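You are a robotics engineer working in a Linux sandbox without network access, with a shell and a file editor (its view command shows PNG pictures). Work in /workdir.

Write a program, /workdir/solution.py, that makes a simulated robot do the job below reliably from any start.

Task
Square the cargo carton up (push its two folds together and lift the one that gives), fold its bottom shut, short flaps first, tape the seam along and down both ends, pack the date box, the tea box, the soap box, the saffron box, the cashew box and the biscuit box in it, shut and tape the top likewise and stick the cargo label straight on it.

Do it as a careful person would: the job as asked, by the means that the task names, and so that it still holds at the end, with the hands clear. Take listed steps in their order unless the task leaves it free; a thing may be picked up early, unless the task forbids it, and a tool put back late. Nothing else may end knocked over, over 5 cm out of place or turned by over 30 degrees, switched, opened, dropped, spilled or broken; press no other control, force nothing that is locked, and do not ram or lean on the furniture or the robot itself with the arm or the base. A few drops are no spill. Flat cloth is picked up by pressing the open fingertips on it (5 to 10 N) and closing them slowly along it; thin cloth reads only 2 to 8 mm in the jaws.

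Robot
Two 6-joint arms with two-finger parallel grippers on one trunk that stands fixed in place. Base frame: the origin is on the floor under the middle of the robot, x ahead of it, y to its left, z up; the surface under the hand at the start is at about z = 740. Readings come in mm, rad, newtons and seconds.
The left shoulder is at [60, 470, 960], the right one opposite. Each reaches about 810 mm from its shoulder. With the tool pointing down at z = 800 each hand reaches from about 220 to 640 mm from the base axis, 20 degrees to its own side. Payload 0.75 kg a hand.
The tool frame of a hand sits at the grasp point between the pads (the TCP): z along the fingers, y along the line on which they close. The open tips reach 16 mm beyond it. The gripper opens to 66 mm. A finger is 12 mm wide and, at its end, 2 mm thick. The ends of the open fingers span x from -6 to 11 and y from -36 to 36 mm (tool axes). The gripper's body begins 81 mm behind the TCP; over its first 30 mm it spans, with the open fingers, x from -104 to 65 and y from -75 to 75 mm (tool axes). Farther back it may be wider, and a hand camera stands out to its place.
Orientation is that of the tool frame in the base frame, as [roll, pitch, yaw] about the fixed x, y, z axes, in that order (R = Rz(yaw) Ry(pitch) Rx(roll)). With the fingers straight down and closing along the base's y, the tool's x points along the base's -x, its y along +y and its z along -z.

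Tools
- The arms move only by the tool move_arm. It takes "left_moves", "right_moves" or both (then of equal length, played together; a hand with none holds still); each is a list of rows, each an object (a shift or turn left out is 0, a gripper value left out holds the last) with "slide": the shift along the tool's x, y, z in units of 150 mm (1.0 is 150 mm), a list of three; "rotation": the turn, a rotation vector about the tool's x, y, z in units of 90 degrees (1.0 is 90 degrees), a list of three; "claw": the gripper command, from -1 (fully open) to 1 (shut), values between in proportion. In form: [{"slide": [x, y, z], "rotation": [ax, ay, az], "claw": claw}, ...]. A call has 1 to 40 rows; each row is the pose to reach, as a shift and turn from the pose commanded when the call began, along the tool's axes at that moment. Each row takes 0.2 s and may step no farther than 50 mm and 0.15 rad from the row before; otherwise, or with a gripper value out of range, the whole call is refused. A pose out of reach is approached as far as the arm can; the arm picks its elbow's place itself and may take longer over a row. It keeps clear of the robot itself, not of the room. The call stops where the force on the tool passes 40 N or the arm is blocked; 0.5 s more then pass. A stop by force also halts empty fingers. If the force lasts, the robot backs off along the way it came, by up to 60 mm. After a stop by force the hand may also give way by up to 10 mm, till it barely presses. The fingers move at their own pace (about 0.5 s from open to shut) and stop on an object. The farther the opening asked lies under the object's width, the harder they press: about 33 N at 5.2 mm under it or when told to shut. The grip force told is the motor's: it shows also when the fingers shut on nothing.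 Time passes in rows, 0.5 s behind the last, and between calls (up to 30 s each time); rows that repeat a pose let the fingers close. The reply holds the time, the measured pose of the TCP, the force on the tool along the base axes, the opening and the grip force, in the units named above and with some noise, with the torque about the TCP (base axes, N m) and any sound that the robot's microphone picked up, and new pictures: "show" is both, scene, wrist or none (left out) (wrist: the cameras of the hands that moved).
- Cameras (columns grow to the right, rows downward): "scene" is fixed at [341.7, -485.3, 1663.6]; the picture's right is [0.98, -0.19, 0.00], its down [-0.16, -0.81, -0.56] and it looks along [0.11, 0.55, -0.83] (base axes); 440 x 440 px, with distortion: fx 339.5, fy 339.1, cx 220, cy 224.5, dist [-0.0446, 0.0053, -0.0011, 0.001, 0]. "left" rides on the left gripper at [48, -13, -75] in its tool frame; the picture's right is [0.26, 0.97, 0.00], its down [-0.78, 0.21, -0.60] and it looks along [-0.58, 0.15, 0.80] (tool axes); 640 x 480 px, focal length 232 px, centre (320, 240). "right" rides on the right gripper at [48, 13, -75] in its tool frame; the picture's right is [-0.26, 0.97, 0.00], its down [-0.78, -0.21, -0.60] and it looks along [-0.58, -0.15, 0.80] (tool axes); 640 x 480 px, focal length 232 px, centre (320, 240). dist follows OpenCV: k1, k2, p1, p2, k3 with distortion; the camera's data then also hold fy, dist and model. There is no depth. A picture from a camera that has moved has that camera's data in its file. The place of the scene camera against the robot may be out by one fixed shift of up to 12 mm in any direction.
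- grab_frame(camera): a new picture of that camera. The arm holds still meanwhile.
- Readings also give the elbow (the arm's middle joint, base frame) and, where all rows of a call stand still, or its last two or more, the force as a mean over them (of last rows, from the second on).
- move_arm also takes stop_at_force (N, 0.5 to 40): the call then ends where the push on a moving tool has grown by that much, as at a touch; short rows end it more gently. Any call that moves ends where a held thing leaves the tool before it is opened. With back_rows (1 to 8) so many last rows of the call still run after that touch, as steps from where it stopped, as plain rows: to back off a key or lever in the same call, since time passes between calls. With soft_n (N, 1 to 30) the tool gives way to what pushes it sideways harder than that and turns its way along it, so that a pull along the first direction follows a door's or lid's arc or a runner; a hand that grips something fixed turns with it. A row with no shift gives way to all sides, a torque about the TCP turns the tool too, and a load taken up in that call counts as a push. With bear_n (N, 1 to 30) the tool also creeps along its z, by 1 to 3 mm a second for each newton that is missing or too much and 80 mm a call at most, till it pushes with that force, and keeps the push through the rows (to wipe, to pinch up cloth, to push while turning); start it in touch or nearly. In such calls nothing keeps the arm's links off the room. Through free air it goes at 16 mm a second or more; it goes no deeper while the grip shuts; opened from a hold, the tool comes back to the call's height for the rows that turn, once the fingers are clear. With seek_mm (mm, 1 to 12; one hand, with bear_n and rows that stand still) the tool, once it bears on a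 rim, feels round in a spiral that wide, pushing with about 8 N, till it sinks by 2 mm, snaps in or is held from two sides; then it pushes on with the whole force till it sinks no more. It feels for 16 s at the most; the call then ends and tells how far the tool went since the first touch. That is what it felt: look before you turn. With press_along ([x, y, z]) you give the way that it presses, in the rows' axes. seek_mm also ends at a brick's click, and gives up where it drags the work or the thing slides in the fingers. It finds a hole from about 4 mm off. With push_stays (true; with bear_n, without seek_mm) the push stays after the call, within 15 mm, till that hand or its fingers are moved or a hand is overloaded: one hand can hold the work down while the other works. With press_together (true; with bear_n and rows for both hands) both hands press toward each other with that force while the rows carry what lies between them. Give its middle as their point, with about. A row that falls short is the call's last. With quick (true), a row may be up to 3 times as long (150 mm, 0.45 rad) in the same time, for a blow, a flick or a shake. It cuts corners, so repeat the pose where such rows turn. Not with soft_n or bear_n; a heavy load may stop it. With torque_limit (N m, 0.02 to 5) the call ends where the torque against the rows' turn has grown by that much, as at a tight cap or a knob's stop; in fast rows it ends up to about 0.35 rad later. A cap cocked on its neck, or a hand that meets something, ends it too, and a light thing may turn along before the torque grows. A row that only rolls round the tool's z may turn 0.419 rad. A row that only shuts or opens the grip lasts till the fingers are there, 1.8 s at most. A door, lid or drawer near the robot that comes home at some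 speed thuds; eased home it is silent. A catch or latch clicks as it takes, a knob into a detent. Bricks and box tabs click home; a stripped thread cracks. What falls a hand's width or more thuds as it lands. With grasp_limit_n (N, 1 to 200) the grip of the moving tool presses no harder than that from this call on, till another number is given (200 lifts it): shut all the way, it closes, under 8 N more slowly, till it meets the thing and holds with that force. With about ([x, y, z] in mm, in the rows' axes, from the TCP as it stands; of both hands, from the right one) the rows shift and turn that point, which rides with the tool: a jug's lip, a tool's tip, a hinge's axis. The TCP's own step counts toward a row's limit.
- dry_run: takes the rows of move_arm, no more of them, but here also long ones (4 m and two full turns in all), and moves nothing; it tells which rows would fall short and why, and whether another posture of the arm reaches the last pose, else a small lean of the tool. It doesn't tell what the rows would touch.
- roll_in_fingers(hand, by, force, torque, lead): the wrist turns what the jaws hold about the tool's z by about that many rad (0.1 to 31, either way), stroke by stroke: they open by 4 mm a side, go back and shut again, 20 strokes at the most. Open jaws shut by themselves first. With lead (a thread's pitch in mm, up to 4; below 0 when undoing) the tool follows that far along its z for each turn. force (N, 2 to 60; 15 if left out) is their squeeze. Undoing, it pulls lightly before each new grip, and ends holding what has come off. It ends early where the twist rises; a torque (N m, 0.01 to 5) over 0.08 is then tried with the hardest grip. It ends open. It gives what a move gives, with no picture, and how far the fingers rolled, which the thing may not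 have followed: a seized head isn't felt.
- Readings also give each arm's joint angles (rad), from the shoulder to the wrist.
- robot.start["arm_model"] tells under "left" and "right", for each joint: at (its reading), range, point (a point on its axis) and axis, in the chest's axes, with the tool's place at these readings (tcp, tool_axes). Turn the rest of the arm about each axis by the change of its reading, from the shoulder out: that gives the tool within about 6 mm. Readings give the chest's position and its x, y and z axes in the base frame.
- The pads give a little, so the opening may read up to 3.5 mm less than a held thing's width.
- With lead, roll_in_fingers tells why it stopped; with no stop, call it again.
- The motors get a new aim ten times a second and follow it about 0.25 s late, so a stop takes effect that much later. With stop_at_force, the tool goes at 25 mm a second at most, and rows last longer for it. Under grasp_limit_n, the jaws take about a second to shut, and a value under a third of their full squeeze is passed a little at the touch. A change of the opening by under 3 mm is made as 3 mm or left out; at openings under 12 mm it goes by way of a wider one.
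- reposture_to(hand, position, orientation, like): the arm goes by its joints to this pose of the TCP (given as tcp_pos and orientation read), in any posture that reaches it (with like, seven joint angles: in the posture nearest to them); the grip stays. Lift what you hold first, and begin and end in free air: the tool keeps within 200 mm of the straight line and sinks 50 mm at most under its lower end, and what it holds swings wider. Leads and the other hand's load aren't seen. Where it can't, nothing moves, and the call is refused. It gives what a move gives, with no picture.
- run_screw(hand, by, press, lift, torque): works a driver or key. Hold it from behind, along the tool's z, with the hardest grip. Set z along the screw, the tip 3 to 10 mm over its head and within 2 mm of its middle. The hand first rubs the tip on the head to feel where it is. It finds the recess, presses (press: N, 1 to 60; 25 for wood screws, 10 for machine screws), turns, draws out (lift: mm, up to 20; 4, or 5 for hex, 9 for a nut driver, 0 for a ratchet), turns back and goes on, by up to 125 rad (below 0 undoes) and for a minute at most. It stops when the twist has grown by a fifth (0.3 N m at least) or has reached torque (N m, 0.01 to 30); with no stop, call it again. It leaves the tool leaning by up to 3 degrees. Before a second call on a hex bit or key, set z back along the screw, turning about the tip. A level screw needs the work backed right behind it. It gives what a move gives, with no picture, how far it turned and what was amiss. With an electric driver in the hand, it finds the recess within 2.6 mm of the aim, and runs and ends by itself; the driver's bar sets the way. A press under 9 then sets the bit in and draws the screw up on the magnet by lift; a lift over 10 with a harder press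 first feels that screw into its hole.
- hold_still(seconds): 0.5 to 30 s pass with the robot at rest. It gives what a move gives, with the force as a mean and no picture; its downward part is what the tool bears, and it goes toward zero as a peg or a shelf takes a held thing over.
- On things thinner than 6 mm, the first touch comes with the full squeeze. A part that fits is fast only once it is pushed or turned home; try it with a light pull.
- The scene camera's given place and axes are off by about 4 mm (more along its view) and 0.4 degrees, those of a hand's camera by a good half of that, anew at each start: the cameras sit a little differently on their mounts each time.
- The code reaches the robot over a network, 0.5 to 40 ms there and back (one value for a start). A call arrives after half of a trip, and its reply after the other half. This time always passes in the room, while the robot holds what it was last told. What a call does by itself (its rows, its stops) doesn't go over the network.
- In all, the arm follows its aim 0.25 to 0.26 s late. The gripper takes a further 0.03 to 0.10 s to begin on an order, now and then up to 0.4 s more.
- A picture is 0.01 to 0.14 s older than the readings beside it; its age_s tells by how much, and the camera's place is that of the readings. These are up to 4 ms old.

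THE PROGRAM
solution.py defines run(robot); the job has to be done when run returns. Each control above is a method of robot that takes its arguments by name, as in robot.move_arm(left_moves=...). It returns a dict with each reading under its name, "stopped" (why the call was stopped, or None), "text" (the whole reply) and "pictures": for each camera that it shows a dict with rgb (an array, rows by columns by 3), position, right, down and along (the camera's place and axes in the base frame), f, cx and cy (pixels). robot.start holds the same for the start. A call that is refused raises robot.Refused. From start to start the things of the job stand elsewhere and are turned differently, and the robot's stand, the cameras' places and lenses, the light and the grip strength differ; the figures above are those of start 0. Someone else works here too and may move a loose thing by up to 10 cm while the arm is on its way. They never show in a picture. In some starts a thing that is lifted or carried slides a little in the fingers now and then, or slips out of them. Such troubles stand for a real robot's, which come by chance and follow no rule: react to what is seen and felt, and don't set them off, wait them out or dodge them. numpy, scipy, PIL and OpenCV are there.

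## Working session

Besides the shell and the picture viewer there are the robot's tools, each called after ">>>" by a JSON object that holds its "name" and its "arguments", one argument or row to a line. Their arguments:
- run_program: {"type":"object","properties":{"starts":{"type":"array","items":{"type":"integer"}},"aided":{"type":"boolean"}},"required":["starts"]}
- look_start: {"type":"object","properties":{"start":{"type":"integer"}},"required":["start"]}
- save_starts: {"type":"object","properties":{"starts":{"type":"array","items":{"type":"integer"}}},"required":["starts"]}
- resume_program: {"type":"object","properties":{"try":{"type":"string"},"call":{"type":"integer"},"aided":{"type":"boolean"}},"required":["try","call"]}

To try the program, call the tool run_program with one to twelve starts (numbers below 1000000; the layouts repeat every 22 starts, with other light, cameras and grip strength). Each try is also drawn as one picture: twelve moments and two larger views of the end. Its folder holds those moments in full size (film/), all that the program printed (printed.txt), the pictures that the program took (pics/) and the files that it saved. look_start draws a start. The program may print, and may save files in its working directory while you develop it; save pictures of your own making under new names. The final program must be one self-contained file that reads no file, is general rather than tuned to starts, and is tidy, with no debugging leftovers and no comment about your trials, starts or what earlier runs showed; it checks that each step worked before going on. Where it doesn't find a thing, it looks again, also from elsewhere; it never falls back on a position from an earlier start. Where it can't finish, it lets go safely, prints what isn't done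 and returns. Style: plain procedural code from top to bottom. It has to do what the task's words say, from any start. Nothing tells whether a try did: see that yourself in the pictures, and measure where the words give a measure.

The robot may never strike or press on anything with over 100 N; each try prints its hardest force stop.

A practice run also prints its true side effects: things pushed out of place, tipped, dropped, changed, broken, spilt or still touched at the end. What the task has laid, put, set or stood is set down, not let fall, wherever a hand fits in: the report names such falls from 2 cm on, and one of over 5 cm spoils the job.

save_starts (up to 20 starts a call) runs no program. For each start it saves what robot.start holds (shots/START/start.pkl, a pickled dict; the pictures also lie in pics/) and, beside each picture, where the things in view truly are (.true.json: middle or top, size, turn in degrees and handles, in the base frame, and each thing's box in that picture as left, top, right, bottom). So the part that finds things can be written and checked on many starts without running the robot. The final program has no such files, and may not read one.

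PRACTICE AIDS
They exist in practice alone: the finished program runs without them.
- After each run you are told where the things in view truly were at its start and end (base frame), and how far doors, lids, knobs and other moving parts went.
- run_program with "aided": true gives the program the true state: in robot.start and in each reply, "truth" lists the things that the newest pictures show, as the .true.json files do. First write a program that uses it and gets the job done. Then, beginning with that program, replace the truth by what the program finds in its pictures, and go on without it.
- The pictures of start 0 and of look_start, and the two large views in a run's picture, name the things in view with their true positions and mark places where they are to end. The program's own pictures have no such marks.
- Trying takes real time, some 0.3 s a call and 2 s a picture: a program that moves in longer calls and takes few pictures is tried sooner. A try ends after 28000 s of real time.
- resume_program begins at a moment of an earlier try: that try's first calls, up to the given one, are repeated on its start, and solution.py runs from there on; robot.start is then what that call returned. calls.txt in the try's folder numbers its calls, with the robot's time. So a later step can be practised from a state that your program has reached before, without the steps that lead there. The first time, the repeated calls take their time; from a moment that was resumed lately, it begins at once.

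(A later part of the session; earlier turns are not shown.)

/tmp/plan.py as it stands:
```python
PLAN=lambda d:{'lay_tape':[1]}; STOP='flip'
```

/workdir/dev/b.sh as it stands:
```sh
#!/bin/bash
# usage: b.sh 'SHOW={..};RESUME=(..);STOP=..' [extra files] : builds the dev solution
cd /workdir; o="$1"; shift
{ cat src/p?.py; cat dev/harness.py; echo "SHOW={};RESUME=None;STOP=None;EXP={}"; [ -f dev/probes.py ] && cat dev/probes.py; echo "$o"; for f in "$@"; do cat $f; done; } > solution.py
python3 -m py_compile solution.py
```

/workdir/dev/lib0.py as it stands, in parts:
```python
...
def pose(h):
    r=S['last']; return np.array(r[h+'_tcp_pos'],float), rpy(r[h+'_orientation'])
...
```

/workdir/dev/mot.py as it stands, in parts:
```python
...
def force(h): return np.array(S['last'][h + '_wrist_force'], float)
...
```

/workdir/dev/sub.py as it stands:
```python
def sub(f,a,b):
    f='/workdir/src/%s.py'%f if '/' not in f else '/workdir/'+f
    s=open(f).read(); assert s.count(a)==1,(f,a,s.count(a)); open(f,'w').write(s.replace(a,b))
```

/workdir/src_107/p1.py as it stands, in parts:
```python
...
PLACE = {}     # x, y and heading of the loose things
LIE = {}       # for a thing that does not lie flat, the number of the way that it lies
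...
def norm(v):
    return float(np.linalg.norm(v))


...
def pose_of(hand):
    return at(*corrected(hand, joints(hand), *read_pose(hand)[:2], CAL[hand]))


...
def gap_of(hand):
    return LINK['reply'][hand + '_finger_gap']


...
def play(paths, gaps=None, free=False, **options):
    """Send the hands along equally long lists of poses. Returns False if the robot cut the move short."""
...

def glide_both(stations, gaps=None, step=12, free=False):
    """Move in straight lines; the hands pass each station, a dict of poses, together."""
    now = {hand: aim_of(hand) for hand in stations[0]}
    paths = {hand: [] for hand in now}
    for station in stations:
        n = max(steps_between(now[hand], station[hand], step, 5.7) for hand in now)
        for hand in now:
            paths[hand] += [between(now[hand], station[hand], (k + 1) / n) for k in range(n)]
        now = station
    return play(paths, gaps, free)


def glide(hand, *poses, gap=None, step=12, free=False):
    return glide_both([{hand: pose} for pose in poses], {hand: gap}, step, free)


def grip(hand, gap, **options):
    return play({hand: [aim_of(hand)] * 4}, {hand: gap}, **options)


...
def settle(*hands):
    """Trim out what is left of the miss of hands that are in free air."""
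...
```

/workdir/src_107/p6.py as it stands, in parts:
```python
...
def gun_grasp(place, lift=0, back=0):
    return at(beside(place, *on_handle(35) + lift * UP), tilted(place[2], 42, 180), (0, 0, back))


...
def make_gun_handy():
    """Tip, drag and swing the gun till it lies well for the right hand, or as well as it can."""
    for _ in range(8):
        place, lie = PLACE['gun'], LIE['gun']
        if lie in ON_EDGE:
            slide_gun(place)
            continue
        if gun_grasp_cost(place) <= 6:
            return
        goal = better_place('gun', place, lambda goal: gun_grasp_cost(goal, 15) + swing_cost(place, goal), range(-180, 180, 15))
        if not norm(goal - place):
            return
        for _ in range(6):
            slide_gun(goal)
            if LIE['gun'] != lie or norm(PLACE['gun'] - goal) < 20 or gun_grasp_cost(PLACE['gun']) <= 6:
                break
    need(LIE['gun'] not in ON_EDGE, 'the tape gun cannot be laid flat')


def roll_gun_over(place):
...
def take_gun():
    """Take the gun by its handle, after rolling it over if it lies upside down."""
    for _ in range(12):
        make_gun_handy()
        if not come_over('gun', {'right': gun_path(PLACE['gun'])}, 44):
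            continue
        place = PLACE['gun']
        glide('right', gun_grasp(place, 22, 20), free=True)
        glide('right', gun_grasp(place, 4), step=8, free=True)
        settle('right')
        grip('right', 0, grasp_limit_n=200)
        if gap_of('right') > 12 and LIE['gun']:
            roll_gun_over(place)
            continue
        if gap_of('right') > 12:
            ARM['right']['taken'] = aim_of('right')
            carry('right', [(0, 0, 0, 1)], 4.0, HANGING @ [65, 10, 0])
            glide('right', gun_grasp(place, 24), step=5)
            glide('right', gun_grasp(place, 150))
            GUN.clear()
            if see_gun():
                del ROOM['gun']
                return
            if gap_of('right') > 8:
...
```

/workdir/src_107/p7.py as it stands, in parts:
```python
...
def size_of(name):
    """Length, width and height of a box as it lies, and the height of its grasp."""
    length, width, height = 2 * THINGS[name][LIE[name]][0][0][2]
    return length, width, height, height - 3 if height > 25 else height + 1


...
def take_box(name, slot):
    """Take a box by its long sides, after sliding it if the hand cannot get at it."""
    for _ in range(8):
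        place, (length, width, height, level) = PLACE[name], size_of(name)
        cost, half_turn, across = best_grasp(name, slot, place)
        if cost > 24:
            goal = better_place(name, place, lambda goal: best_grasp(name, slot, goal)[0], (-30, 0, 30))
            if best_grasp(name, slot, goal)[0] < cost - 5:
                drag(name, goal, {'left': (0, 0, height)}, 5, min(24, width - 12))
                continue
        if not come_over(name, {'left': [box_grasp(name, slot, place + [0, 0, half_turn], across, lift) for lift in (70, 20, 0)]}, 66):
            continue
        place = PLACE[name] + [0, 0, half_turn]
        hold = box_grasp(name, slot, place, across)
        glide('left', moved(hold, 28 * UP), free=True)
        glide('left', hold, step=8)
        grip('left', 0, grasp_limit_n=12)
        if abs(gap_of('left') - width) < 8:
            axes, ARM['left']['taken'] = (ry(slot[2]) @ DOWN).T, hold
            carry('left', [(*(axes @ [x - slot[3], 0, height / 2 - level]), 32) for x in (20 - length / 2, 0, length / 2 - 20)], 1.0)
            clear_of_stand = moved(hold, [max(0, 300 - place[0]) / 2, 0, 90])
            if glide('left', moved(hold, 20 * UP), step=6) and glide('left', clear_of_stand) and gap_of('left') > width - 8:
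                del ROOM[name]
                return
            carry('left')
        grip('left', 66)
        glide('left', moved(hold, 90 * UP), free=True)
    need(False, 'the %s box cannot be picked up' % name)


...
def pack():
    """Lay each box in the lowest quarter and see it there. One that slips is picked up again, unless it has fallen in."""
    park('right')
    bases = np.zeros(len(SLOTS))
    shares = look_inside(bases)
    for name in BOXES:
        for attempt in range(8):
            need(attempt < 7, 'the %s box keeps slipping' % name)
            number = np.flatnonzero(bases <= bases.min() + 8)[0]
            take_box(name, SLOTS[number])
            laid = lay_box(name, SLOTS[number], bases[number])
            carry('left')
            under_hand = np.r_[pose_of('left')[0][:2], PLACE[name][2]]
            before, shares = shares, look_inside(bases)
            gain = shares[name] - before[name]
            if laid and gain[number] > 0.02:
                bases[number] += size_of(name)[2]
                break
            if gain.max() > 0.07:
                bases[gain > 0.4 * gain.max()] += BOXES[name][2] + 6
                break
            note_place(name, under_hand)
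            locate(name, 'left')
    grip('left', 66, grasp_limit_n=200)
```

```bash
cd /workdir; sed -n 1,110p src/p4.py; cat dev/x2.py; du -sh runs; df -h /workdir | tail -1
```

```text
# ---------------------------------------------------------------- squaring the carton and standing it up

ON_FLAPS, ON_BOTTOM = TABLE + 136.8, TABLE + 52.5   # the height of the carton's middle
WORK_PLACE, PACK_PLACE = (399, -40, 146), (398, 10, 90)


def drag(name, goal, spots, force, gap=66, rise=0):
    """Slide a thing over the table; spots tells where the fingertips press on it or, with no force, push at it as they rise."""
    start = PLACE[name]

    def press(hand, slant, share, lift=0, push=0):
        way = beside(start, *spots[hand]) - SHOULDER[hand]
        place = start + (goal - start) * share
        axes = tilted(atan2(way[1], way[0]) + (place[2] - start[2]) / 2 + slant[1], slant[0])
        pull = unit(beside(goal, *spots[hand]) - beside(start, *spots[hand])) * min(share, 0.4)
        return at(beside(place, *spots[hand]) + (lift + rise * share) * UP, axes, TIP, push * (pull - UP))

    def cost(hand, slant):
        poses = [press(hand, slant, 0, 50)] + [press(hand, slant, share) for share in (0, 0.25, 0.5, 0.75, 1)]
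        off_pads = 2 * max(0, slant[0] - 35) if name in BOXES else max(0, slant[0] - 52) / 2
        return slant[0] / 50 + off_pads + abs(slant[1]) / 10 + lack_of_room(hand, poses, gap, (name, 'table'))

    choices = [(tilt, swing) for tilt in range(10, 71, 5) for swing in (0, -20, 20)]
    slants = {hand: min(choices, key=lambda slant: cost(hand, slant)) for hand in spots}

    def station(*where):
        return {hand: press(hand, slants[hand], *where) for hand in spots}

    if not come_over(name, {hand: [station(0, 50)[hand], station(0)[hand], station(1)[hand]] for hand in spots}, gap, 25):
        return
    start = PLACE[name]
    glide_both([station(0, 12)], free=True)
    glide_both([station(0), station(0, 0, force)], step=5)
    glide_both([station(0.5, 0, force), station(1, 0, force), station(1), station(1, 12)], step=8)
    glide_both([station(1, 70)], step=20, free=True)
    note_place(name, goal)
    locate(name, list(spots)[-1], shoot('scene', *spots))


def better_place(name, near, cost, turns):
    """The place, not far from near and with a clear way from there, at which a thing costs least to take."""
    def total(goal):
        in_the_way = sum(crowding(blocks_of(name, near + (goal - near) * share), 4, name) for share in (0.3, 0.6, 1))
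        return cost(goal) + abs(goal[2] - near[2]) / 10 + 2 * in_the_way

    return cheapest([near + [x, y, angle] for x in range(-200, 101, 20) for y in range(-120, 121, 20) for angle in turns], near, total, 25)


def left_fold(place, y, z, push=NO_PUSH, tilt=28):
    """Shut fingertips beside the lying carton's left fold."""
    return at(beside(place, 0, 125 + y, z), tilted(place[2] - 90, tilt, -90), TIP, rz(place[2]) @ push)


def right_fold(place, angle, y=0, z=0, push=NO_PUSH):
    """Shut fingertips in the right fold when its wall has risen by angle."""
    point = beside(place, 0, y - 120 - 170 * cos(angle), z + 1.5 + 170 * sin(angle))
    return at(point, tilted(place[2] + 90, np.interp(angle, [0, 90, 140], [26, 42, 36]), 90), TIP, rz(place[2]) @ push)


def pinch(middle, axes, skew, back=0):
    """The left hand's hold on the long bottom flap of side 3."""
    return at(middle + axes @ (side_of(skew, 3)[0] + 112 * UP), axes @ frame((-sin(18), 0, -cos(18)), (1, 0, 0)), (2, 0, back))


def in_the_middle(place):
    """Where the open carton gets to when it is pushed sideways to the middle of the table."""
    return np.r_[beside(place, 0, min(0, 10 - place[1]), 0)[:2], place[2]]


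def squaring_cost(place):
    middle = in_the_middle(place)
    arc = [right_fold(place, 0, -16), right_fold(place, 45), right_fold(place, 88), right_fold(middle, 88), right_fold(middle, 138)]
    cost = crowding(placed(flat_blocks(FLAT_SKEW), place), 10) + crowding(placed(flat_blocks(-45), middle), 10)
    cost += lack_of_room('left', [left_fold(place, 3, 0), left_fold(place, -15, 52, tilt=50)], 0, ('carton', 'table'))
    cost += lack_of_room('right', arc, 0, ('carton', 'table'))
    return cost + lack_of_room('left', [pinch(*lying(*middle, 0), back) for back in (60, 0)], 36, ('carton',), 16)


def make_room():
    """Slide the flat carton to where both folds can be got at and it can be opened past square."""
    for _ in range(3):
        start = PLACE['carton']
        places = [start] + [np.array([x, y, a], float) for x in range(420, 541, 20) for y in range(50, 171, 20) for a in (-12, 0, 12)]
        costs = [squaring_cost(place) + norm(place - start) / 40 for place in places]
        goal = places[int(np.argmin(costs))]
        if costs[0] < min(costs) + 3 or norm(goal - start) < 8:
            return
        drag('carton', goal, {'left': (0, 60, 9), 'right': (0, -210, 13)}, 6)


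def table_under(hand, pose):
    """Press on the table at a pose and tell by how much the hand's height reads too high there."""
    glide(hand, moved(pose, 8 * UP), step=10, free=True)
    glide(hand, pose, pose[:2] + (-5 * UP,), step=3)
    return pose_of(hand)[0][2] - pose[0][2]


def open_tube(higher):
    """Push the folds together till the right one gives, lift it and fold the carton over past square."""
    place, start = PLACE['carton'], max(2, 90 - CARTON['skew'])
    flat = start < 8
    arc = [right_fold(place, a) for a in np.linspace(start, 88, 5)] + [right_fold(in_the_middle(place), a) for a in (88, 113, 138)]
    travel('left', left_fold(place, 3, 50), left_fold(place, 3, 0), left_fold(in_the_middle(place), 0, 52, tilt=50), gap=0)
    travel('right', right_fold(place, start, -22, 50), *arc, gap=0)
    see_carton(lies=True)
    if norm(PLACE['carton'] - place) > 8:
        return
    place = PLACE['carton']
    low = table_under('left', left_fold(place, 3, 0))
    high = higher + (table_under('right', right_fold(place, 0, -16, -1.5)) if flat else 0)
# emulated slips: DROPS = list of (text in where(), number of the occurrence)
DICE = {}
def emulate(hand, path):
    k = max(1, int(len(path) * DICE['d'].uniform(0.22, 0.95))); n = min(len(path), k + 3); held = ARM[hand]['held']; ARM[hand]['held'] = held[:0]
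    play({hand: path[:n]}, {hand: ([None] * k + [66] * 3)[:n]}); grip(hand, 66); grip(hand, 0); ARM[hand]['held'] = held
    say('!! DROP', where(), k, len(path), path[k - 1][0]); resync(hand); return False
def due(hand):
    if 'd' not in DICE:
        DICE['d'] = np.random.default_rng(int(abs(LINK['robot'].start['right_tcp_pos'][0] * 1e3 + LINK['robot'].start['left_tcp_pos'][2] * 10))); DICE['plan'] = PLAN(DICE['d']); DICE['count'] = {}
    if not len(ARM[hand]['held']) or gap_of(hand) < 0.4: return False
    f = [x.name for x in traceback.extract_stack() if x.name in DICE['plan']]
    if not f: return False
    DICE['count'][f[-1]] = DICE['count'].get(f[-1], 0) + 1
    return DICE['count'][f[-1]] in DICE['plan'][f[-1]]
_travel, _glide = travel, glide
def travel(hand, *poses, gap=None):
    if due(hand): return emulate(hand, route(hand, best_run(hand, poses)[1][0], gap_of(hand)))
    return _travel(hand, *poses, gap=gap)
def glide(hand, *poses, **k):
    if len(poses) == 9 and 'carry_by_flap' in where() and due(hand):
        st = [aim_of(hand)] + list(poses)
        return emulate(hand, [between(a, b, (i + 1) / n) for a, b in zip(st, st[1:]) for n in [steps_between(a, b, 10, 5.7)] for i in range(n)])
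    return _glide(hand, *poses, **k)
8.4G	runs
/dev/vda        252G   11G   71G  13% /
```

```bash
cd /workdir; cat dev/sub.py; python - <<'EOF'
exec(open('/workdir/dev/sub.py').read())
sub('p1',"def glide_both(stations, gaps=None, step=12, free=False):","def glide_both(stations, gaps=None, step=12, free=False, **options):")
sub('p1',"    return play(paths, gaps, free)\n","    return play(paths, gaps, free, **options)\n")
sub('p1','''def glide(hand, *poses, gap=None, step=12, free=False):
    return glide_both([{hand: pose} for pose in poses], {hand: gap}, step, free)
''','''def glide(hand, *poses, gap=None, step=12, free=False, **options):
    return glide_both([{hand: pose} for pose in poses], {hand: gap}, step, free, **options)


def feel_to(hand, pose, force, free=False):
    """Glide to a pose, but stop at a touch of this force. Tells whether the hand has about got there."""
    return glide(hand, pose, step=8, free=free, stop_at_force=force) or norm(pose_of(hand)[0] - pose[0]) < 8
''')
sub('p7','''    for _ in range(8):
        place, (length, width, height, level) = PLACE[name], size_of(name)''','''    for attempt in range(8):
        place, (length, width, height, level) = PLACE[name], size_of(name)''')
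sub('p7','''        glide('left', hold, step=8)
        grip('left', 0, grasp_limit_n=12)
''','''        if feel_to('left', hold, 15 + 2 * attempt):
            grip('left', 0, grasp_limit_n=12)
''')
sub('p6','''    for _ in range(12):
        make_gun_handy()''','''    for attempt in range(12):
        make_gun_handy()''')
sub('p6','''        glide('right', gun_grasp(place, 4), step=8, free=True)
        settle('right')
        grip('right', 0, grasp_limit_n=200)
        if gap_of('right') > 12 and LIE['gun']:
            roll_gun_over(place)
            continue
        if gap_of('right') > 12:
''','''        if feel_to('right', gun_grasp(place, 4), 15 + 2 * attempt, free=True):
            settle('right')
            grip('right', 0, grasp_limit_n=200)
        if 12 < gap_of('right') < 36 and LIE['gun']:
            roll_gun_over(place)
            continue
        if 12 < gap_of('right') < 36:
''')
EOF
sed -n '/^def resync/,/^def play/p' src/p1.py; cat dev/harness.py | cut -c1-220
```

```text
def sub(f,a,b):
    f='/workdir/src/%s.py'%f if '/' not in f else '/workdir/'+f
    s=open(f).read(); assert s.count(a)==1,(f,a,s.count(a)); open(f,'w').write(s.replace(a,b))
def resync(hand):
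    """Go on from where the hand is, and tell the commanded pose from the load on its motors."""
    q, reply = joints(hand), LINK['reply']
    J = jacobian(hand, q)
    give = SAG * own_weight(hand, q, J) + J.T @ np.r_[reply[hand + '_wrist_force'], reply[hand + '_moment']] / STIFFNESS
    ARM[hand].update(sent=at(*corrected(hand, q, *read_pose(hand)[:2], -give)), aim=pose_of(hand), q=q + CAL[hand][:6], asked=q - give,
                     way=np.zeros(6), lost=True, anchored=False)


def motor_pose(hand, q, pose):
    """The command that gets the tool to a pose in spite of offsets, sag, load and friction."""
    arm, J = ARM[hand], jacobian(hand, q)
    lift = arm['weight'] * UP
    effort = J.T @ np.r_[pose[2] + lift, np.cross(pose[1] @ arm['lever'] / 1000, lift)]
    weight = own_weight(hand, q, J)
    asked = q - CAL[hand][:6] + effort / STIFFNESS - SAG * weight
    arm.update(way=np.clip(arm['way'] + (asked - arm['asked']) / 0.17, -1, 1), asked=asked, q=q, aim=pose[:3])
    return forward(hand, asked + arm['way'] * (RUB + RUB_LOADED * np.abs(weight - 0.7 * effort)))


def anchor(hand):
    """After a move through free air, put the miss down to the commanded pose."""
    arm = ARM[hand]
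    if arm['anchored']:
        return
    gain = 1.0 if arm['lost'] else 0.65
    read, meant = read_pose(hand), forward(hand, arm['q'] - CAL[hand][:6])
    arm.update(sent=at(arm['sent'][0] + gain * (read[0] - meant[0]), turn(gain * turn_of(read[1] @ meant[1].T)) @ arm['sent'][1]),
               asked=arm['asked'] + gain * (joints(hand) + CAL[hand][:6] - arm['q']), lost=False, anchored=True)


def row_for(hand, pose, gap):
    point, axes = ARM[hand]['sent'][:2]
    row = {'slide': list(axes.T @ (pose[0] - point) / 150), 'rotation': list(turn_of(axes.T @ pose[1]) / 90)}
    if gap is not None:
        row['claw'] = float(np.clip(1 - gap / 33, -1, 1))
    return row


def play(paths, gaps=None, free=False, **options):


# ================================================================ DEV HARNESS
import pickle, sys, time, glob, traceback, copy
np.set_printoptions(precision=1, suppress=True, linewidth=220)
H = {'n': 0, 'stage': '', 'truth': {}, 'fresh': {}, 'gauge': np.zeros(3), 'clock': 0}
STD = ('mean force', 'stops so far', 'stopped in row', 'tcp_pos', 'orientation', 'wrist_force', 'moment', 'finger_gap', 'finger_force', 'joint angles', 'elbow', 'joints allow', 'chest', 'clock')
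STATE = ('ARM', 'CAL', 'CAST', 'ROOM', 'PLACE', 'LIE', 'CARTON', 'GUN')
SKIP = ('play', 'glide', 'glide_both', 'grip', 'call', 'where', '<listcomp>', '<lambda>', 'run', '<module>', 'wait', 'shoot', 'say', 'wrapped', 'record', 'roll')
def where():
    st = [f for f in traceback.extract_stack()[:-1] if f.filename == traceback.extract_stack()[-1].filename and f.name not in SKIP]
    return '/'.join(f.name for f in st[-3:]) + (':%d' % st[-1].lineno if st else '')
def say(*a):
    with open('out.txt', 'a') as f: print('%d' % H['n'], *a, file=f)
def dump(e):
    with open('log.pkl', 'ab') as f: pickle.dump(e, f)
def record(name, r, k):
    for t in r.get('truth', []): H['truth'][t['name']] = t; H['fresh'][t['name']] = H['n']
    e = {x: v for x, v in r.items() if x != 'pictures'}
    e['cams'] = {c: dict(p, rgb=cv2.imencode('.png', p['rgb'], [cv2.IMWRITE_PNG_COMPRESSION, 1])[1]) for c, p in r.get('pictures', {}).items()}
    e.update(n=H['n'], call=name, tag=where(), stage=H['stage'], cal=dict(CAL), aim={h: ARM[h].get('aim') for h in ARM}, held={h: ARM[h].get('held') for h in ARM}, carton=copy.deepcopy(CARTON), gun=copy.deepcopy(GUN), pl
    if 'clock' not in e:
        e.update({x: v for x, v in LINK['reply'].items() if x.startswith(('left_', 'right_', 'clock'))})
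    H['clock'] = e['clock']; dump(e)
    extra = [l for l in r.get('text', '').split('\n') if l and not any(s in l for s in STD)] if name != 'grab_frame' and name != 'start' else []
    if extra and not all('rip' in x for x in extra) or r.get('stopped'): say('!!', e['tag'], r.get('stopped'), ' | '.join(extra)[:230])
class Proxy:
    def __init__(s, robot): s.robot = robot; s.start = robot.start; s.Refused = robot.Refused
    def __getattr__(s, name):
        def call(**k):
            if name == 'move_arm' and 'show' not in k:
                w = where()
                for key, cams in SHOW.items():
                    if key in w or key == H['stage']: k['show'] = cams
            try: r = getattr(s.robot, name)(**k)
            except s.Refused as e:
                say('REFUSED', where(), e); raise
            H['n'] += 1; record(name, r, k); return r
        return call
_need = need
def need(condition, trouble):
    if not condition: say('NEED', where(), trouble)
    _need(condition, trouble)
def snapshot(name):
    dump({'snap': name, 'n': H['n'], 'state': copy.deepcopy({k: globals()[k] for k in STATE}), 'H': copy.deepcopy(H), 'reply': {k: v for k, v in LINK['reply'].items() if k != 'pictures'}})
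def entries(path):
    with open(path, 'rb') as f:
        while True:
            try: yield pickle.load(f)
            except EOFError: return
def staged(name, step):
    def wrapped():
        H['stage'] = name; say('==', name, '%.0f s' % H['clock']); snapshot(name); t = time.process_time()
        if name == STOP: raise KeyboardInterrupt
        try: step()
        except RuntimeError: raise
        except Exception: say(traceback.format_exc()[-700:]); raise
    return wrapped
_run = run
def run(robot):
    STEPS[:] = list(zip('survey square stand shut1 tape1 flip pack slide shut2 tape2 label home'.split(), [s for _, s in STEPS]))
    robot = Proxy(robot); LINK['reply'] = robot.start
    if RESUME:
        e = [e for e in entries(glob.glob('/workdir/runs/%s*/log.pkl' % RESUME[0])[0]) if e.get('snap') == RESUME[1]][-1]
        for k in STATE: globals()[k].update(e['state'].get(k, {}))
        H.update(e['H']); robot.start = e['reply']; del STEPS[:[n for n, _ in STEPS].index(RESUME[1])]
    else:
        record('start', robot.start, {})
        for k in EXP:
            if norm(np.array(pickle.load(open('/workdir/shots/%d/start.pkl' % k, 'rb'))['right_tcp_pos']) - robot.start['right_tcp_pos']) < 1.5: EXP[k]()
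    STEPS[:] = [(n, staged(n, s)) for n, s in STEPS]
    try: _run(robot)
    except KeyboardInterrupt: pass
    say('== end %.0f s, cpu %.0f' % (H['clock'], time.process_time())); snapshot('end')
```

```bash
cd /workdir; echo "PLAN=lambda d:{'lay_box':[1,3,5,7,9]}" > /tmp/plan.py; sed -i "s/SKIP = ('play', /SKIP = ('feel_to', 'play', /" dev/harness.py; dev/b.sh "SHOW={};STOP='tape2'" dev/x2.py /tmp/plan.py
```

```text
(no output)
```

>>> {"name": "run_program", "arguments": {
  "starts": [170,177,178,179,180,181,182,183,184,185,186,187],
  "aided": true
}}

```text
start 170: the program ran to its end; ended at 1925 s after 638 calls; force stops 0; side effects: none; picture: runs/109_start170/film.png
truly, at the start (base frame, mm): cargo carton middle [379.0, 94.0, 742.0], turned -62.0 degrees; date box middle [321.0, 297.0, 758.0], turned -12.0 degrees; cargo carton inside top [340.0, 73.0, 828.0], turned -62.0 degrees; tea box middle [330.0, 413.0, 760.0], turned -136.0 degrees; soap box middle [448.0, 299.0, 755.0], turned 9.0 degrees; saffron box middle [430.0, 470.0, 751.0], turned -7.0 degrees; cashew box middle [532.0, 422.0, 759.0], turned -59.0 degrees; biscuit box middle [701.0, 401.0, 757.0], turned -116.0 degrees; cargo label middle [303.0, -315.0, 815.0], turned -76.0 degrees; cargo carton left bottom flap middle [283.0, 82.0, 749.0], turned to 0.0 degrees (shut 90.0, open 0.0); cargo carton front bottom flap middle [296.0, 50.0, 742.0], turned to 0.0 degrees (shut 90.0, open 0.0); cargo carton left wall middle [362.0, 125.0, 749.0], turned to 2.0 degrees (shut 90.0, open 0.0); cargo carton back bottom flap middle [377.0, -100.0, 752.0], turned to 0.0 degrees (shut 90.0, open 0.0); cargo carton back wall middle [460.0, -55.0, 752.0], turned to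 178.0 degrees (shut 90.0, open 0.0); cargo carton right bottom flap middle [397.0, -129.0, 745.0], turned to -0.0 degrees (shut 90.0, open 0.0); cargo carton left top flap middle [441.0, 168.0, 749.0], turned to 0.0 degrees (shut 90.0, open 0.0)
truly, at the end (base frame, mm): cargo carton middle [271.0, -71.0, 876.0], turned -46.0 degrees; date box middle [321.0, 297.0, 758.0], turned -12.0 degrees; cargo carton inside top [333.0, -11.0, 921.0], turned -46.0 degrees; tea box middle [330.0, 413.0, 760.0], turned -136.0 degrees; soap box middle [448.0, 299.0, 755.0], turned 9.0 degrees; cashew box middle [532.0, 422.0, 759.0], turned -59.0 degrees; biscuit box middle [701.0, 401.0, 757.0], turned -116.0 degrees; cargo label middle [303.0, -315.0, 815.0], turned -76.0 degrees; label feeder middle [328.0, -309.0, 777.0], turned -76.0 degrees; red tape gun middle [532.0, -387.0, 769.0], turned 71.0 degrees; cargo carton right wall middle [420.0, -101.0, 876.0], turned to 87.7 degrees (shut 90.0, open 0.0); cargo carton left wall middle [251.0, 75.0, 876.0], turned to 87.7 degrees (shut 90.0, open 0.0); cargo carton right bottom flap middle [391.0, -68.0, 923.0], turned to 90.0 degrees (shut 90.0, open 0.0); cargo carton front bottom flap middle [302.0, -41.0, 927.0], turned to 90.3 degrees (shut 90.0, open 0.0); cargo carton left bottom flap middle [280.0, 42.0, 923.0], turned to 90.0 degrees (shut 90.0, open 0.0); cargo carton back wall middle [400.0, 45.0, 876.0], turned to 92.3 degrees (shut 90.0, open 0.0)
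truly, parts that move: cargo carton left bottom flap turns from 90 (shut) to 0 (open) degrees: 0 at the start, 0 to 113.5 on the way, 90 at the end; cargo carton front bottom flap turns from 90 (shut) to 0 (open) degrees: 0 at the start, -1.5 to 90.3 on the way, 90.3 at the end; cargo carton left wall turns from 90 (shut) to 0 (open) degrees: 2 at the start, 2 to 135 on the way, 87.7 at the end; cargo carton back bottom flap turns from 90 (shut) to 0 (open) degrees: 0 at the start, -2.5 to 90.3 on the way, 90.3 at the end; cargo carton back wall turns from 90 (shut) to 0 (open) degrees: 178 at the start, 45 to 178 on the way, 92.3 at the end; cargo carton right bottom flap turns from 90 (shut) to 0 (open) degrees: -0 at the start, -0 to 111.7 on the way, 90 at the end; cargo carton left top flap turns from 90 (shut) to 0 (open) degrees: 0 at the start, 0 to 0 on the way, 0 at the end; cargo carton front top flap turns from 90 (shut) to 0 (open) degrees: 0 at the start, 0 to 8.1 on the way, 0.8 at the end
Taping is broken off, as the tape gun slipped.
Taping is broken off, as the tape gun slipped.
Taping is broken off, as the tape gun slipped.
Taping is broken off, as a pose is out of reach.
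Taping is broken off, as a pose is out of reach.
Taping is broken off, as a pose is out of reach.
Stopped, as the tape is not all along the seam and down both ends. Not done: tape1, flip, pack, slide, shut2, tape2, label, home.

start 177: the program ran to its end; ended at 1236 s after 639 calls; force stops 1, the hardest at 40 N; side effects: gift saffron broken; picture: runs/109_start177/film.png
truly, at the start (base frame, mm): cargo carton middle [430.0, 120.0, 742.0], turned -99.0 degrees; date box middle [340.0, 359.0, 758.0], turned -89.0 degrees; cargo carton inside top [386.0, 127.0, 828.0], turned -99.0 degrees; tea box middle [338.0, 503.0, 760.0], turned 104.0 degrees; soap box middle [477.0, 490.0, 755.0], turned -65.0 degrees; saffron box middle [623.0, 468.0, 751.0], turned 160.0 degrees; cashew box middle [508.0, 305.0, 759.0], turned 14.0 degrees; biscuit box middle [724.0, 366.0, 757.0], turned -143.0 degrees; cargo label middle [371.0, -295.0, 815.0], turned -60.0 degrees; cargo carton back bottom flap middle [311.0, -34.0, 752.0], turned to 0.0 degrees (shut 90.0, open 0.0); cargo carton right bottom flap middle [310.0, -69.0, 745.0], turned to -0.0 degrees (shut 90.0, open 0.0); cargo carton front bottom flap middle [337.0, 134.0, 742.0], turned to 0.0 degrees (shut 90.0, open 0.0); cargo carton back wall middle [404.0, -48.0, 752.0], turned to 178.0 degrees (shut 90.0, open 0.0); cargo carton left bottom flap middle [346.0, 168.0, 749.0], turned to 0.0 degrees (shut 90.0, open 0.0); cargo carton right wall middle [399.0, -83.0, 745.0], turned to 2.0 degrees (shut 90.0, open 0.0); cargo carton left wall middle [435.0, 155.0, 749.0], turned to 2.0 degrees (shut 90.0, open 0.0)
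truly, at the end (base frame, mm): cargo carton middle [454.0, 31.0, 792.0], turned -32.0 degrees; cashew box middle [434.0, -112.0, 796.0], turned -27.0 degrees; cargo label middle [371.0, -295.0, 815.0], turned -60.0 degrees; cargo carton front top flap middle [437.0, 2.0, 869.0], turned to 52.6 degrees (shut 90.0, open 0.0); cargo carton back top flap middle [383.0, -88.0, 869.0], turned to 52.6 degrees (shut 90.0, open 0.0); cargo carton left top flap middle [343.0, -2.0, 841.0], turned to 87.8 degrees (shut 90.0, open 0.0); cargo carton back wall middle [365.0, -117.0, 792.0], turned to 90.5 degrees (shut 90.0, open 0.0); cargo carton left wall middle [306.0, 21.0, 792.0], turned to 89.5 degrees (shut 90.0, open 0.0); cargo carton right top flap middle [476.0, -85.0, 841.0], turned to 87.8 degrees (shut 90.0, open 0.0); cargo carton left bottom flap middle [343.0, -2.0, 745.0], turned to 89.7 degrees (shut 90.0, open 0.0); label feeder middle [393.0, -282.0, 777.0], turned -60.0 degrees; cargo carton right wall middle [513.0, -107.0, 792.0], turned to 89.5 degrees (shut 90.0, open 0.0); leaflet middle [767.0, 69.0, 873.0], turned -76.0 degrees; red tape gun middle [627.0, -363.0, 769.0], turned 65.0 degrees
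truly, parts that move: cargo carton back bottom flap turns from 90 (shut) to 0 (open) degrees: 0 at the start, -2.5 to 90.3 on the way, 90 at the end; cargo carton right bottom flap turns from 90 (shut) to 0 (open) degrees: -0 at the start, -0 to 111.9 on the way, 89.7 at the end; cargo carton front bottom flap turns from 90 (shut) to 0 (open) degrees: 0 at the start, -1.5 to 90.3 on the way, 90 at the end; cargo carton back wall turns from 90 (shut) to 0 (open) degrees: 178 at the start, 45 to 178 on the way, 90.5 at the end; cargo carton left bottom flap turns from 90 (shut) to 0 (open) degrees: 0 at the start, 0 to 114.3 on the way, 89.7 at the end; cargo carton right wall turns from 90 (shut) to 0 (open) degrees: 2 at the start, 2 to 135 on the way, 89.5 at the end; cargo carton left wall turns from 90 (shut) to 0 (open) degrees: 2 at the start, 2 to 107.2 on the way, 89.5 at the end; cargo carton left top flap turns from 90 (shut) to 0 (open) degrees: 0 at the start, 0 to 112.7 on the way, 87.8 at the end

start 178: the program ran to its end; ended at 1007 s after 469 calls; force stops 0; side effects: none; picture: runs/109_start178/film.png
truly, at the start (base frame, mm): cargo carton middle [429.0, 113.0, 742.0], turned -90.0 degrees; date box middle [290.0, 384.0, 758.0], turned 61.0 degrees; cargo carton inside top [384.0, 113.0, 828.0], turned -90.0 degrees; tea box middle [294.0, 512.0, 760.0], turned -140.0 degrees; soap box middle [408.0, 487.0, 755.0], turned -170.0 degrees; saffron box middle [554.0, 280.0, 751.0], turned -179.0 degrees; cashew box middle [461.0, 309.0, 759.0], turned 63.0 degrees; biscuit box middle [582.0, 382.0, 757.0], turned -111.0 degrees; cargo label middle [302.0, -287.0, 815.0], turned -119.0 degrees; cargo carton front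 bottom flap middle [335.0, 114.0, 742.0], turned to 0.0 degrees (shut 90.0, open 0.0); cargo carton back bottom flap middle [334.0, -56.0, 752.0], turned to 0.0 degrees (shut 90.0, open 0.0); cargo carton left bottom flap middle [339.0, 149.0, 749.0], turned to 0.0 degrees (shut 90.0, open 0.0); cargo carton back wall middle [428.0, -57.0, 752.0], turned to 178.0 degrees (shut 90.0, open 0.0); cargo carton left wall middle [429.0, 148.0, 749.0], turned to 2.0 degrees (shut 90.0, open 0.0); cargo carton front top flap middle [523.0, 112.0, 742.0], turned to 0.0 degrees (shut 90.0, open 0.0); cargo carton back top flap middle [522.0, -57.0, 752.0], turned to 0.0 degrees (shut 90.0, open 0.0)
truly, at the end (base frame, mm): cargo carton middle [447.0, 38.0, 792.0], turned -32.0 degrees; cashew box middle [331.0, -50.0, 802.0], turned -34.0 degrees; biscuit box middle [416.0, -100.0, 795.0], turned -34.0 degrees; cargo label middle [302.0, -287.0, 815.0], turned -119.0 degrees; cargo carton front top flap middle [429.0, 9.0, 869.0], turned to 52.2 degrees (shut 90.0, open 0.0); cargo carton back top flap middle [374.0, -81.0, 869.0], turned to 52.6 degrees (shut 90.0, open 0.0); cargo carton left top flap middle [335.0, 6.0, 841.0], turned to 87.7 degrees (shut 90.0, open 0.0); cargo carton back wall middle [356.0, -110.0, 792.0], turned to 90.4 degrees (shut 90.0, open 0.0); cargo carton left wall middle [298.0, 29.0, 792.0], turned to 89.6 degrees (shut 90.0, open 0.0); cargo carton left bottom flap middle [335.0, 6.0, 745.0], turned to 89.7 degrees (shut 90.0, open 0.0); cargo carton right top flap middle [468.0, -78.0, 841.0], turned to 87.7 degrees (shut 90.0, open 0.0); label feeder middle [325.0, -300.0, 777.0], turned -119.0 degrees; leaflet middle [742.0, 147.0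, 873.0], turned -92.0 degrees
truly, parts that move: cargo carton front bottom flap turns from 90 (shut) to 0 (open) degrees: 0 at the start, -1.5 to 90.3 on the way, 90 at the end; cargo carton back bottom flap turns from 90 (shut) to 0 (open) degrees: 0 at the start, -2.5 to 90.3 on the way, 90.2 at the end; cargo carton left bottom flap turns from 90 (shut) to 0 (open) degrees: 0 at the start, 0 to 110.2 on the way, 89.7 at the end; cargo carton back wall turns from 90 (shut) to 0 (open) degrees: 178 at the start, 45 to 178 on the way, 90.4 at the end; cargo carton left wall turns from 90 (shut) to 0 (open) degrees: 2 at the start, 2 to 135 on the way, 89.6 at the end; cargo carton front top flap turns from 90 (shut) to 0 (open) degrees: 0 at the start, 0 to 90.3 on the way, 52.2 at the end; cargo carton back top flap turns from 90 (shut) to 0 (open) degrees: 0 at the start, -1.6 to 90.3 on the way, 52.6 at the end; cargo carton left top flap turns from 90 (shut) to 0 (open) degrees: 0 at the start, 0 to 101.4 on the way, 87.7 at the end

start 179: the program ran to its end; ended at 1995 s after 737 calls; force stops 0; side effects: none; picture: runs/109_start179/film.png
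truly, at the start (base frame, mm): cargo carton middle [370.0, 135.0, 742.0], turned -90.0 degrees; date box middle [521.0, 504.0, 758.0], turned 2.0 degrees; cargo carton inside top [325.0, 135.0, 828.0], turned -90.0 degrees; tea box middle [239.0, 525.0, 760.0], turned 174.0 degrees; soap box middle [248.0, 326.0, 755.0], turned -170.0 degrees; saffron box middle [358.0, 539.0, 751.0], turned 24.0 degrees; cashew box middle [583.0, 352.0, 759.0], turned -19.0 degrees; biscuit box middle [385.0, 344.0, 757.0], turned 34.0 degrees; cargo label middle [270.0, -265.0, 815.0], turned -90.0 degrees; cargo carton back bottom flap middle [276.0, -35.0, 752.0], turned to 0.0 degrees (shut 90.0, open 0.0); cargo carton back wall middle [370.0, -35.0, 752.0], turned to 178.0 degrees (shut 90.0, open 0.0); cargo carton front bottom flap middle [276.0, 135.0, 742.0], turned to 0.0 degrees (shut 90.0, open 0.0); cargo carton left bottom flap middle [280.0, 170.0, 749.0], turned to 0.0 degrees (shut 90.0, open 0.0); cargo carton back top flap middle [464.0, -35.0, 752.0], turned to 0.0 degrees (shut 90.0, open 0.0); cargo carton left wall middle [370.0, 170.0, 749.0], turned to 2.0 degrees (shut 90.0, open 0.0); cargo carton front top flap middle [464.0, 135.0, 742.0], turned to 0.0 degrees (shut 90.0, open 0.0)
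truly, at the end (base frame, mm): cargo carton middle [449.0, 34.0, 792.0], turned -31.0 degrees; cashew box middle [416.0, -105.0, 796.0], turned -26.0 degrees; cargo label middle [270.0, -265.0, 815.0], turned -90.0 degrees; cargo carton front top flap middle [431.0, 5.0, 869.0], turned to 52.7 degrees (shut 90.0, open 0.0); cargo carton back top flap middle [378.0, -86.0, 869.0], turned to 52.5 degrees (shut 90.0, open 0.0); cargo carton left top flap middle [337.0, 1.0, 841.0], turned to 87.8 degrees (shut 90.0, open 0.0); cargo carton back wall middle [360.0, -115.0, 792.0], turned to 90.5 degrees (shut 90.0, open 0.0); cargo carton left wall middle [300.0, 23.0, 792.0], turned to 89.5 degrees (shut 90.0, open 0.0); cargo carton right top flap middle [472.0, -81.0, 841.0], turned to 87.8 degrees (shut 90.0, open 0.0); cargo carton left bottom flap middle [337.0, 1.0, 745.0], turned to 89.7 degrees (shut 90.0, open 0.0); label feeder middle [296.0, -265.0, 777.0], turned -90.0 degrees; leaflet middle [729.0, 50.0, 873.0], turned -90.0 degrees; red tape gun middle [523.0, -370.0, 769.0], turned 80.0 degrees
truly, parts that move: cargo carton back bottom flap turns from 90 (shut) to 0 (open) degrees: 0 at the start, -2.7 to 90.3 on the way, 90 at the end; cargo carton back wall turns from 90 (shut) to 0 (open) degrees: 178 at the start, 45 to 178 on the way, 90.5 at the end; cargo carton front bottom flap turns from 90 (shut) to 0 (open) degrees: 0 at the start, -1.5 to 90.3 on the way, 90 at the end; cargo carton left bottom flap turns from 90 (shut) to 0 (open) degrees: 0 at the start, 0 to 113.9 on the way, 89.7 at the end; cargo carton back top flap turns from 90 (shut) to 0 (open) degrees: 0 at the start, -2.4 to 90.3 on the way, 52.5 at the end; cargo carton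 left wall turns from 90 (shut) to 0 (open) degrees: 2 at the start, 2 to 135 on the way, 89.5 at the end; cargo carton front top flap turns from 90 (shut) to 0 (open) degrees: 0 at the start, 0 to 90.3 on the way, 52.7 at the end; cargo carton left top flap turns from 90 (shut) to 0 (open) degrees: 0 at the start, -1.5 to 113.4 on the way, 87.8 at the end
Taping is broken off, as the tape gun slipped.
Taping is broken off, as the tape gun slipped.

start 180: the program ran to its end; ended at 995 s after 477 calls; force stops 0; side effects: none; picture: runs/109_start180/film.png
truly, at the start (base frame, mm): cargo carton middle [420.0, 135.0, 742.0], turned -90.0 degrees; date box middle [324.0, 538.0, 758.0], turned -164.0 degrees; cargo carton inside top [375.0, 135.0, 828.0], turned -90.0 degrees; tea box middle [292.0, 448.0, 760.0], turned 0.0 degrees; soap box middle [536.0, 332.0, 755.0], turned 65.0 degrees; saffron box middle [446.0, 390.0, 751.0], turned 57.0 degrees; cashew box middle [449.0, 533.0, 759.0], turned -35.0 degrees; biscuit box middle [617.0, 482.0, 757.0], turned -31.0 degrees; cargo label middle [320.0, -265.0, 815.0], turned -90.0 degrees; cargo carton back bottom flap middle [326.0, -35.0, 752.0], turned to 0.0 degrees (shut 90.0, open 0.0); cargo carton back wall middle [420.0, -35.0, 752.0], turned to 178.0 degrees (shut 90.0, open 0.0); cargo carton front bottom flap middle [326.0, 135.0, 742.0], turned to 0.0 degrees (shut 90.0, open 0.0); cargo carton left bottom flap middle [330.0, 170.0, 749.0], turned to 0.0 degrees (shut 90.0, open 0.0); cargo carton left wall middle [420.0, 170.0, 749.0], turned to 2.0 degrees (shut 90.0, open 0.0); cargo carton back top flap middle [514.0, -35.0, 752.0], turned to 0.0 degrees (shut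 90.0, open 0.0); label feeder middle [346.0, -265.0, 777.0], turned -90.0 degrees
truly, at the end (base frame, mm): cargo carton middle [452.0, 33.0, 792.0], turned -34.0 degrees; soap box middle [423.0, -101.0, 762.0], turned 152.0 degrees; cashew box middle [416.0, -107.0, 796.0], turned 147.0 degrees; cargo label middle [320.0, -265.0, 815.0], turned -90.0 degrees; cargo carton front top flap middle [433.0, 4.0, 869.0], turned to 52.6 degrees (shut 90.0, open 0.0); cargo carton back top flap middle [376.0, -84.0, 869.0], turned to 52.6 degrees (shut 90.0, open 0.0); cargo carton left top flap middle [339.0, 4.0, 841.0], turned to 87.8 degrees (shut 90.0, open 0.0); cargo carton back wall middle [357.0, -112.0, 792.0], turned to 90.5 degrees (shut 90.0, open 0.0); cargo carton left wall middle [303.0, 28.0, 792.0], turned to 89.5 degrees (shut 90.0, open 0.0); cargo carton left bottom flap middle [339.0, 4.0, 745.0], turned to 89.7 degrees (shut 90.0, open 0.0); cargo carton right top flap middle [470.0, -84.0, 841.0], turned to 87.8 degrees (shut 90.0, open 0.0); label feeder middle [346.0, -265.0, 777.0], turned -90.0 degrees; leaflet middle [779.0, 50.0, 873.0], turned -90.0 degrees; red tape gun middle [574.0, -373.0, 769.0], turned 79.0 degrees
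truly, parts that move: cargo carton back bottom flap turns from 90 (shut) to 0 (open) degrees: 0 at the start, -2.7 to 90.3 on the way, 90 at the end; cargo carton back wall turns from 90 (shut) to 0 (open) degrees: 178 at the start, 45 to 178 on the way, 90.5 at the end; cargo carton front bottom flap turns from 90 (shut) to 0 (open) degrees: 0 at the start, -1.5 to 90.3 on the way, 90 at the end; cargo carton left bottom flap turns from 90 (shut) to 0 (open) degrees: 0 at the start, 0 to 115.5 on the way, 89.7 at the end; cargo carton left wall turns from 90 (shut) to 0 (open) degrees: 2 at the start, 2 to 108.2 on the way, 89.5 at the end; cargo carton back top flap turns from 90 (shut) to 0 (open) degrees: 0 at the start, -1.5 to 90.3 on the way, 52.6 at the end; cargo carton left top flap turns from 90 (shut) to 0 (open) degrees: 0 at the start, 0 to 111.2 on the way, 87.8 at the end; cargo carton front top flap turns from 90 (shut) to 0 (open) degrees: 0 at the start, 0 to 90.3 on the way, 52.6 at the end

start 181: the program ran to its end; ended at 1295 s after 567 calls; force stops 0; side effects: none; picture: runs/109_start181/film.png
truly, at the start (base frame, mm): cargo carton middle [391.0, 111.0, 742.0], turned -79.0 degrees; date box middle [371.0, 381.0, 758.0], turned -1.0 degrees; cargo carton inside top [348.0, 102.0, 828.0], turned -79.0 degrees; tea box middle [385.0, 488.0, 760.0], turned -61.0 degrees; soap box middle [492.0, 331.0, 755.0], turned 116.0 degrees; saffron box middle [520.0, 480.0, 751.0], turned 95.0 degrees; cashew box middle [629.0, 328.0, 759.0], turned -159.0 degrees; biscuit box middle [660.0, 454.0, 757.0], turned 52.0 degrees; cargo label middle [411.0, -323.0, 815.0], turned -65.0 degrees; cargo carton back bottom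 flap middle [333.0, -74.0, 752.0], turned to 0.0 degrees (shut 90.0, open 0.0); cargo carton front bottom flap middle [299.0, 93.0, 742.0], turned to 0.0 degrees (shut 90.0, open 0.0); cargo carton left bottom flap middle [296.0, 128.0, 749.0], turned to 0.0 degrees (shut 90.0, open 0.0); cargo carton right bottom flap middle [343.0, -108.0, 745.0], turned to -0.0 degrees (shut 90.0, open 0.0); cargo carton back wall middle [425.0, -55.0, 752.0], turned to 178.0 degrees (shut 90.0, open 0.0); cargo carton left wall middle [384.0, 146.0, 749.0], turned to 2.0 degrees (shut 90.0, open 0.0); cargo carton right wall middle [432.0, -90.0, 745.0], turned to 2.0 degrees (shut 90.0, open 0.0)
truly, at the end (base frame, mm): cargo carton middle [444.0, 27.0, 792.0], turned -33.0 degrees; cashew box middle [411.0, -116.0, 796.0], turned 147.0 degrees; cargo label middle [411.0, -323.0, 815.0], turned -65.0 degrees; cargo carton front top flap middle [425.0, -2.0, 869.0], turned to 52.6 degrees (shut 90.0, open 0.0); cargo carton back top flap middle [368.0, -90.0, 869.0], turned to 52.6 degrees (shut 90.0, open 0.0); cargo carton left top flap middle [331.0, -2.0, 841.0], turned to 87.8 degrees (shut 90.0, open 0.0); cargo carton back wall middle [349.0, -119.0, 792.0], turned to 90.5 degrees (shut 90.0, open 0.0); cargo carton left wall middle [295.0, 21.0, 792.0], turned to 89.5 degrees (shut 90.0, open 0.0); cargo carton left bottom flap middle [331.0, -2.0, 745.0], turned to 89.7 degrees (shut 90.0, open 0.0); cargo carton right top flap middle [462.0, -89.0, 841.0], turned to 87.8 degrees (shut 90.0, open 0.0); cargo carton right wall middle [498.0, -113.0, 792.0], turned to 89.5 degrees (shut 90.0, open 0.0); label feeder middle [434.0, -312.0, 777.0], turned -65.0 degrees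; leaflet middle [745.0, 50.0, 873.0], turned -92.0 degrees; red tape gun middle [587.0, -358.0, 769.0], turned 85.0 degrees
truly, parts that move: cargo carton back bottom flap turns from 90 (shut) to 0 (open) degrees: 0 at the start, -2.5 to 90.3 on the way, 90 at the end; cargo carton front bottom flap turns from 90 (shut) to 0 (open) degrees: 0 at the start, -1.3 to 90.3 on the way, 90 at the end; cargo carton left bottom flap turns from 90 (shut) to 0 (open) degrees: 0 at the start, 0 to 112.1 on the way, 89.7 at the end; cargo carton right bottom flap turns from 90 (shut) to 0 (open) degrees: -0 at the start, -0 to 112.7 on the way, 89.7 at the end; cargo carton back wall turns from 90 (shut) to 0 (open) degrees: 178 at the start, 45 to 178 on the way, 90.5 at the end; cargo carton left wall turns from 90 (shut) to 0 (open) degrees: 2 at the start, 2 to 135 on the way, 89.5 at the end; cargo carton right wall turns from 90 (shut) to 0 (open) degrees: 2 at the start, 2 to 135 on the way, 89.5 at the end; cargo carton left top flap turns from 90 (shut) to 0 (open) degrees: 0 at the start, 0 to 110.7 on the way, 87.8 at the end

start 182: the program ran to its end; ended at 962 s after 464 calls; force stops 0; side effects: none; picture: runs/109_start182/film.png
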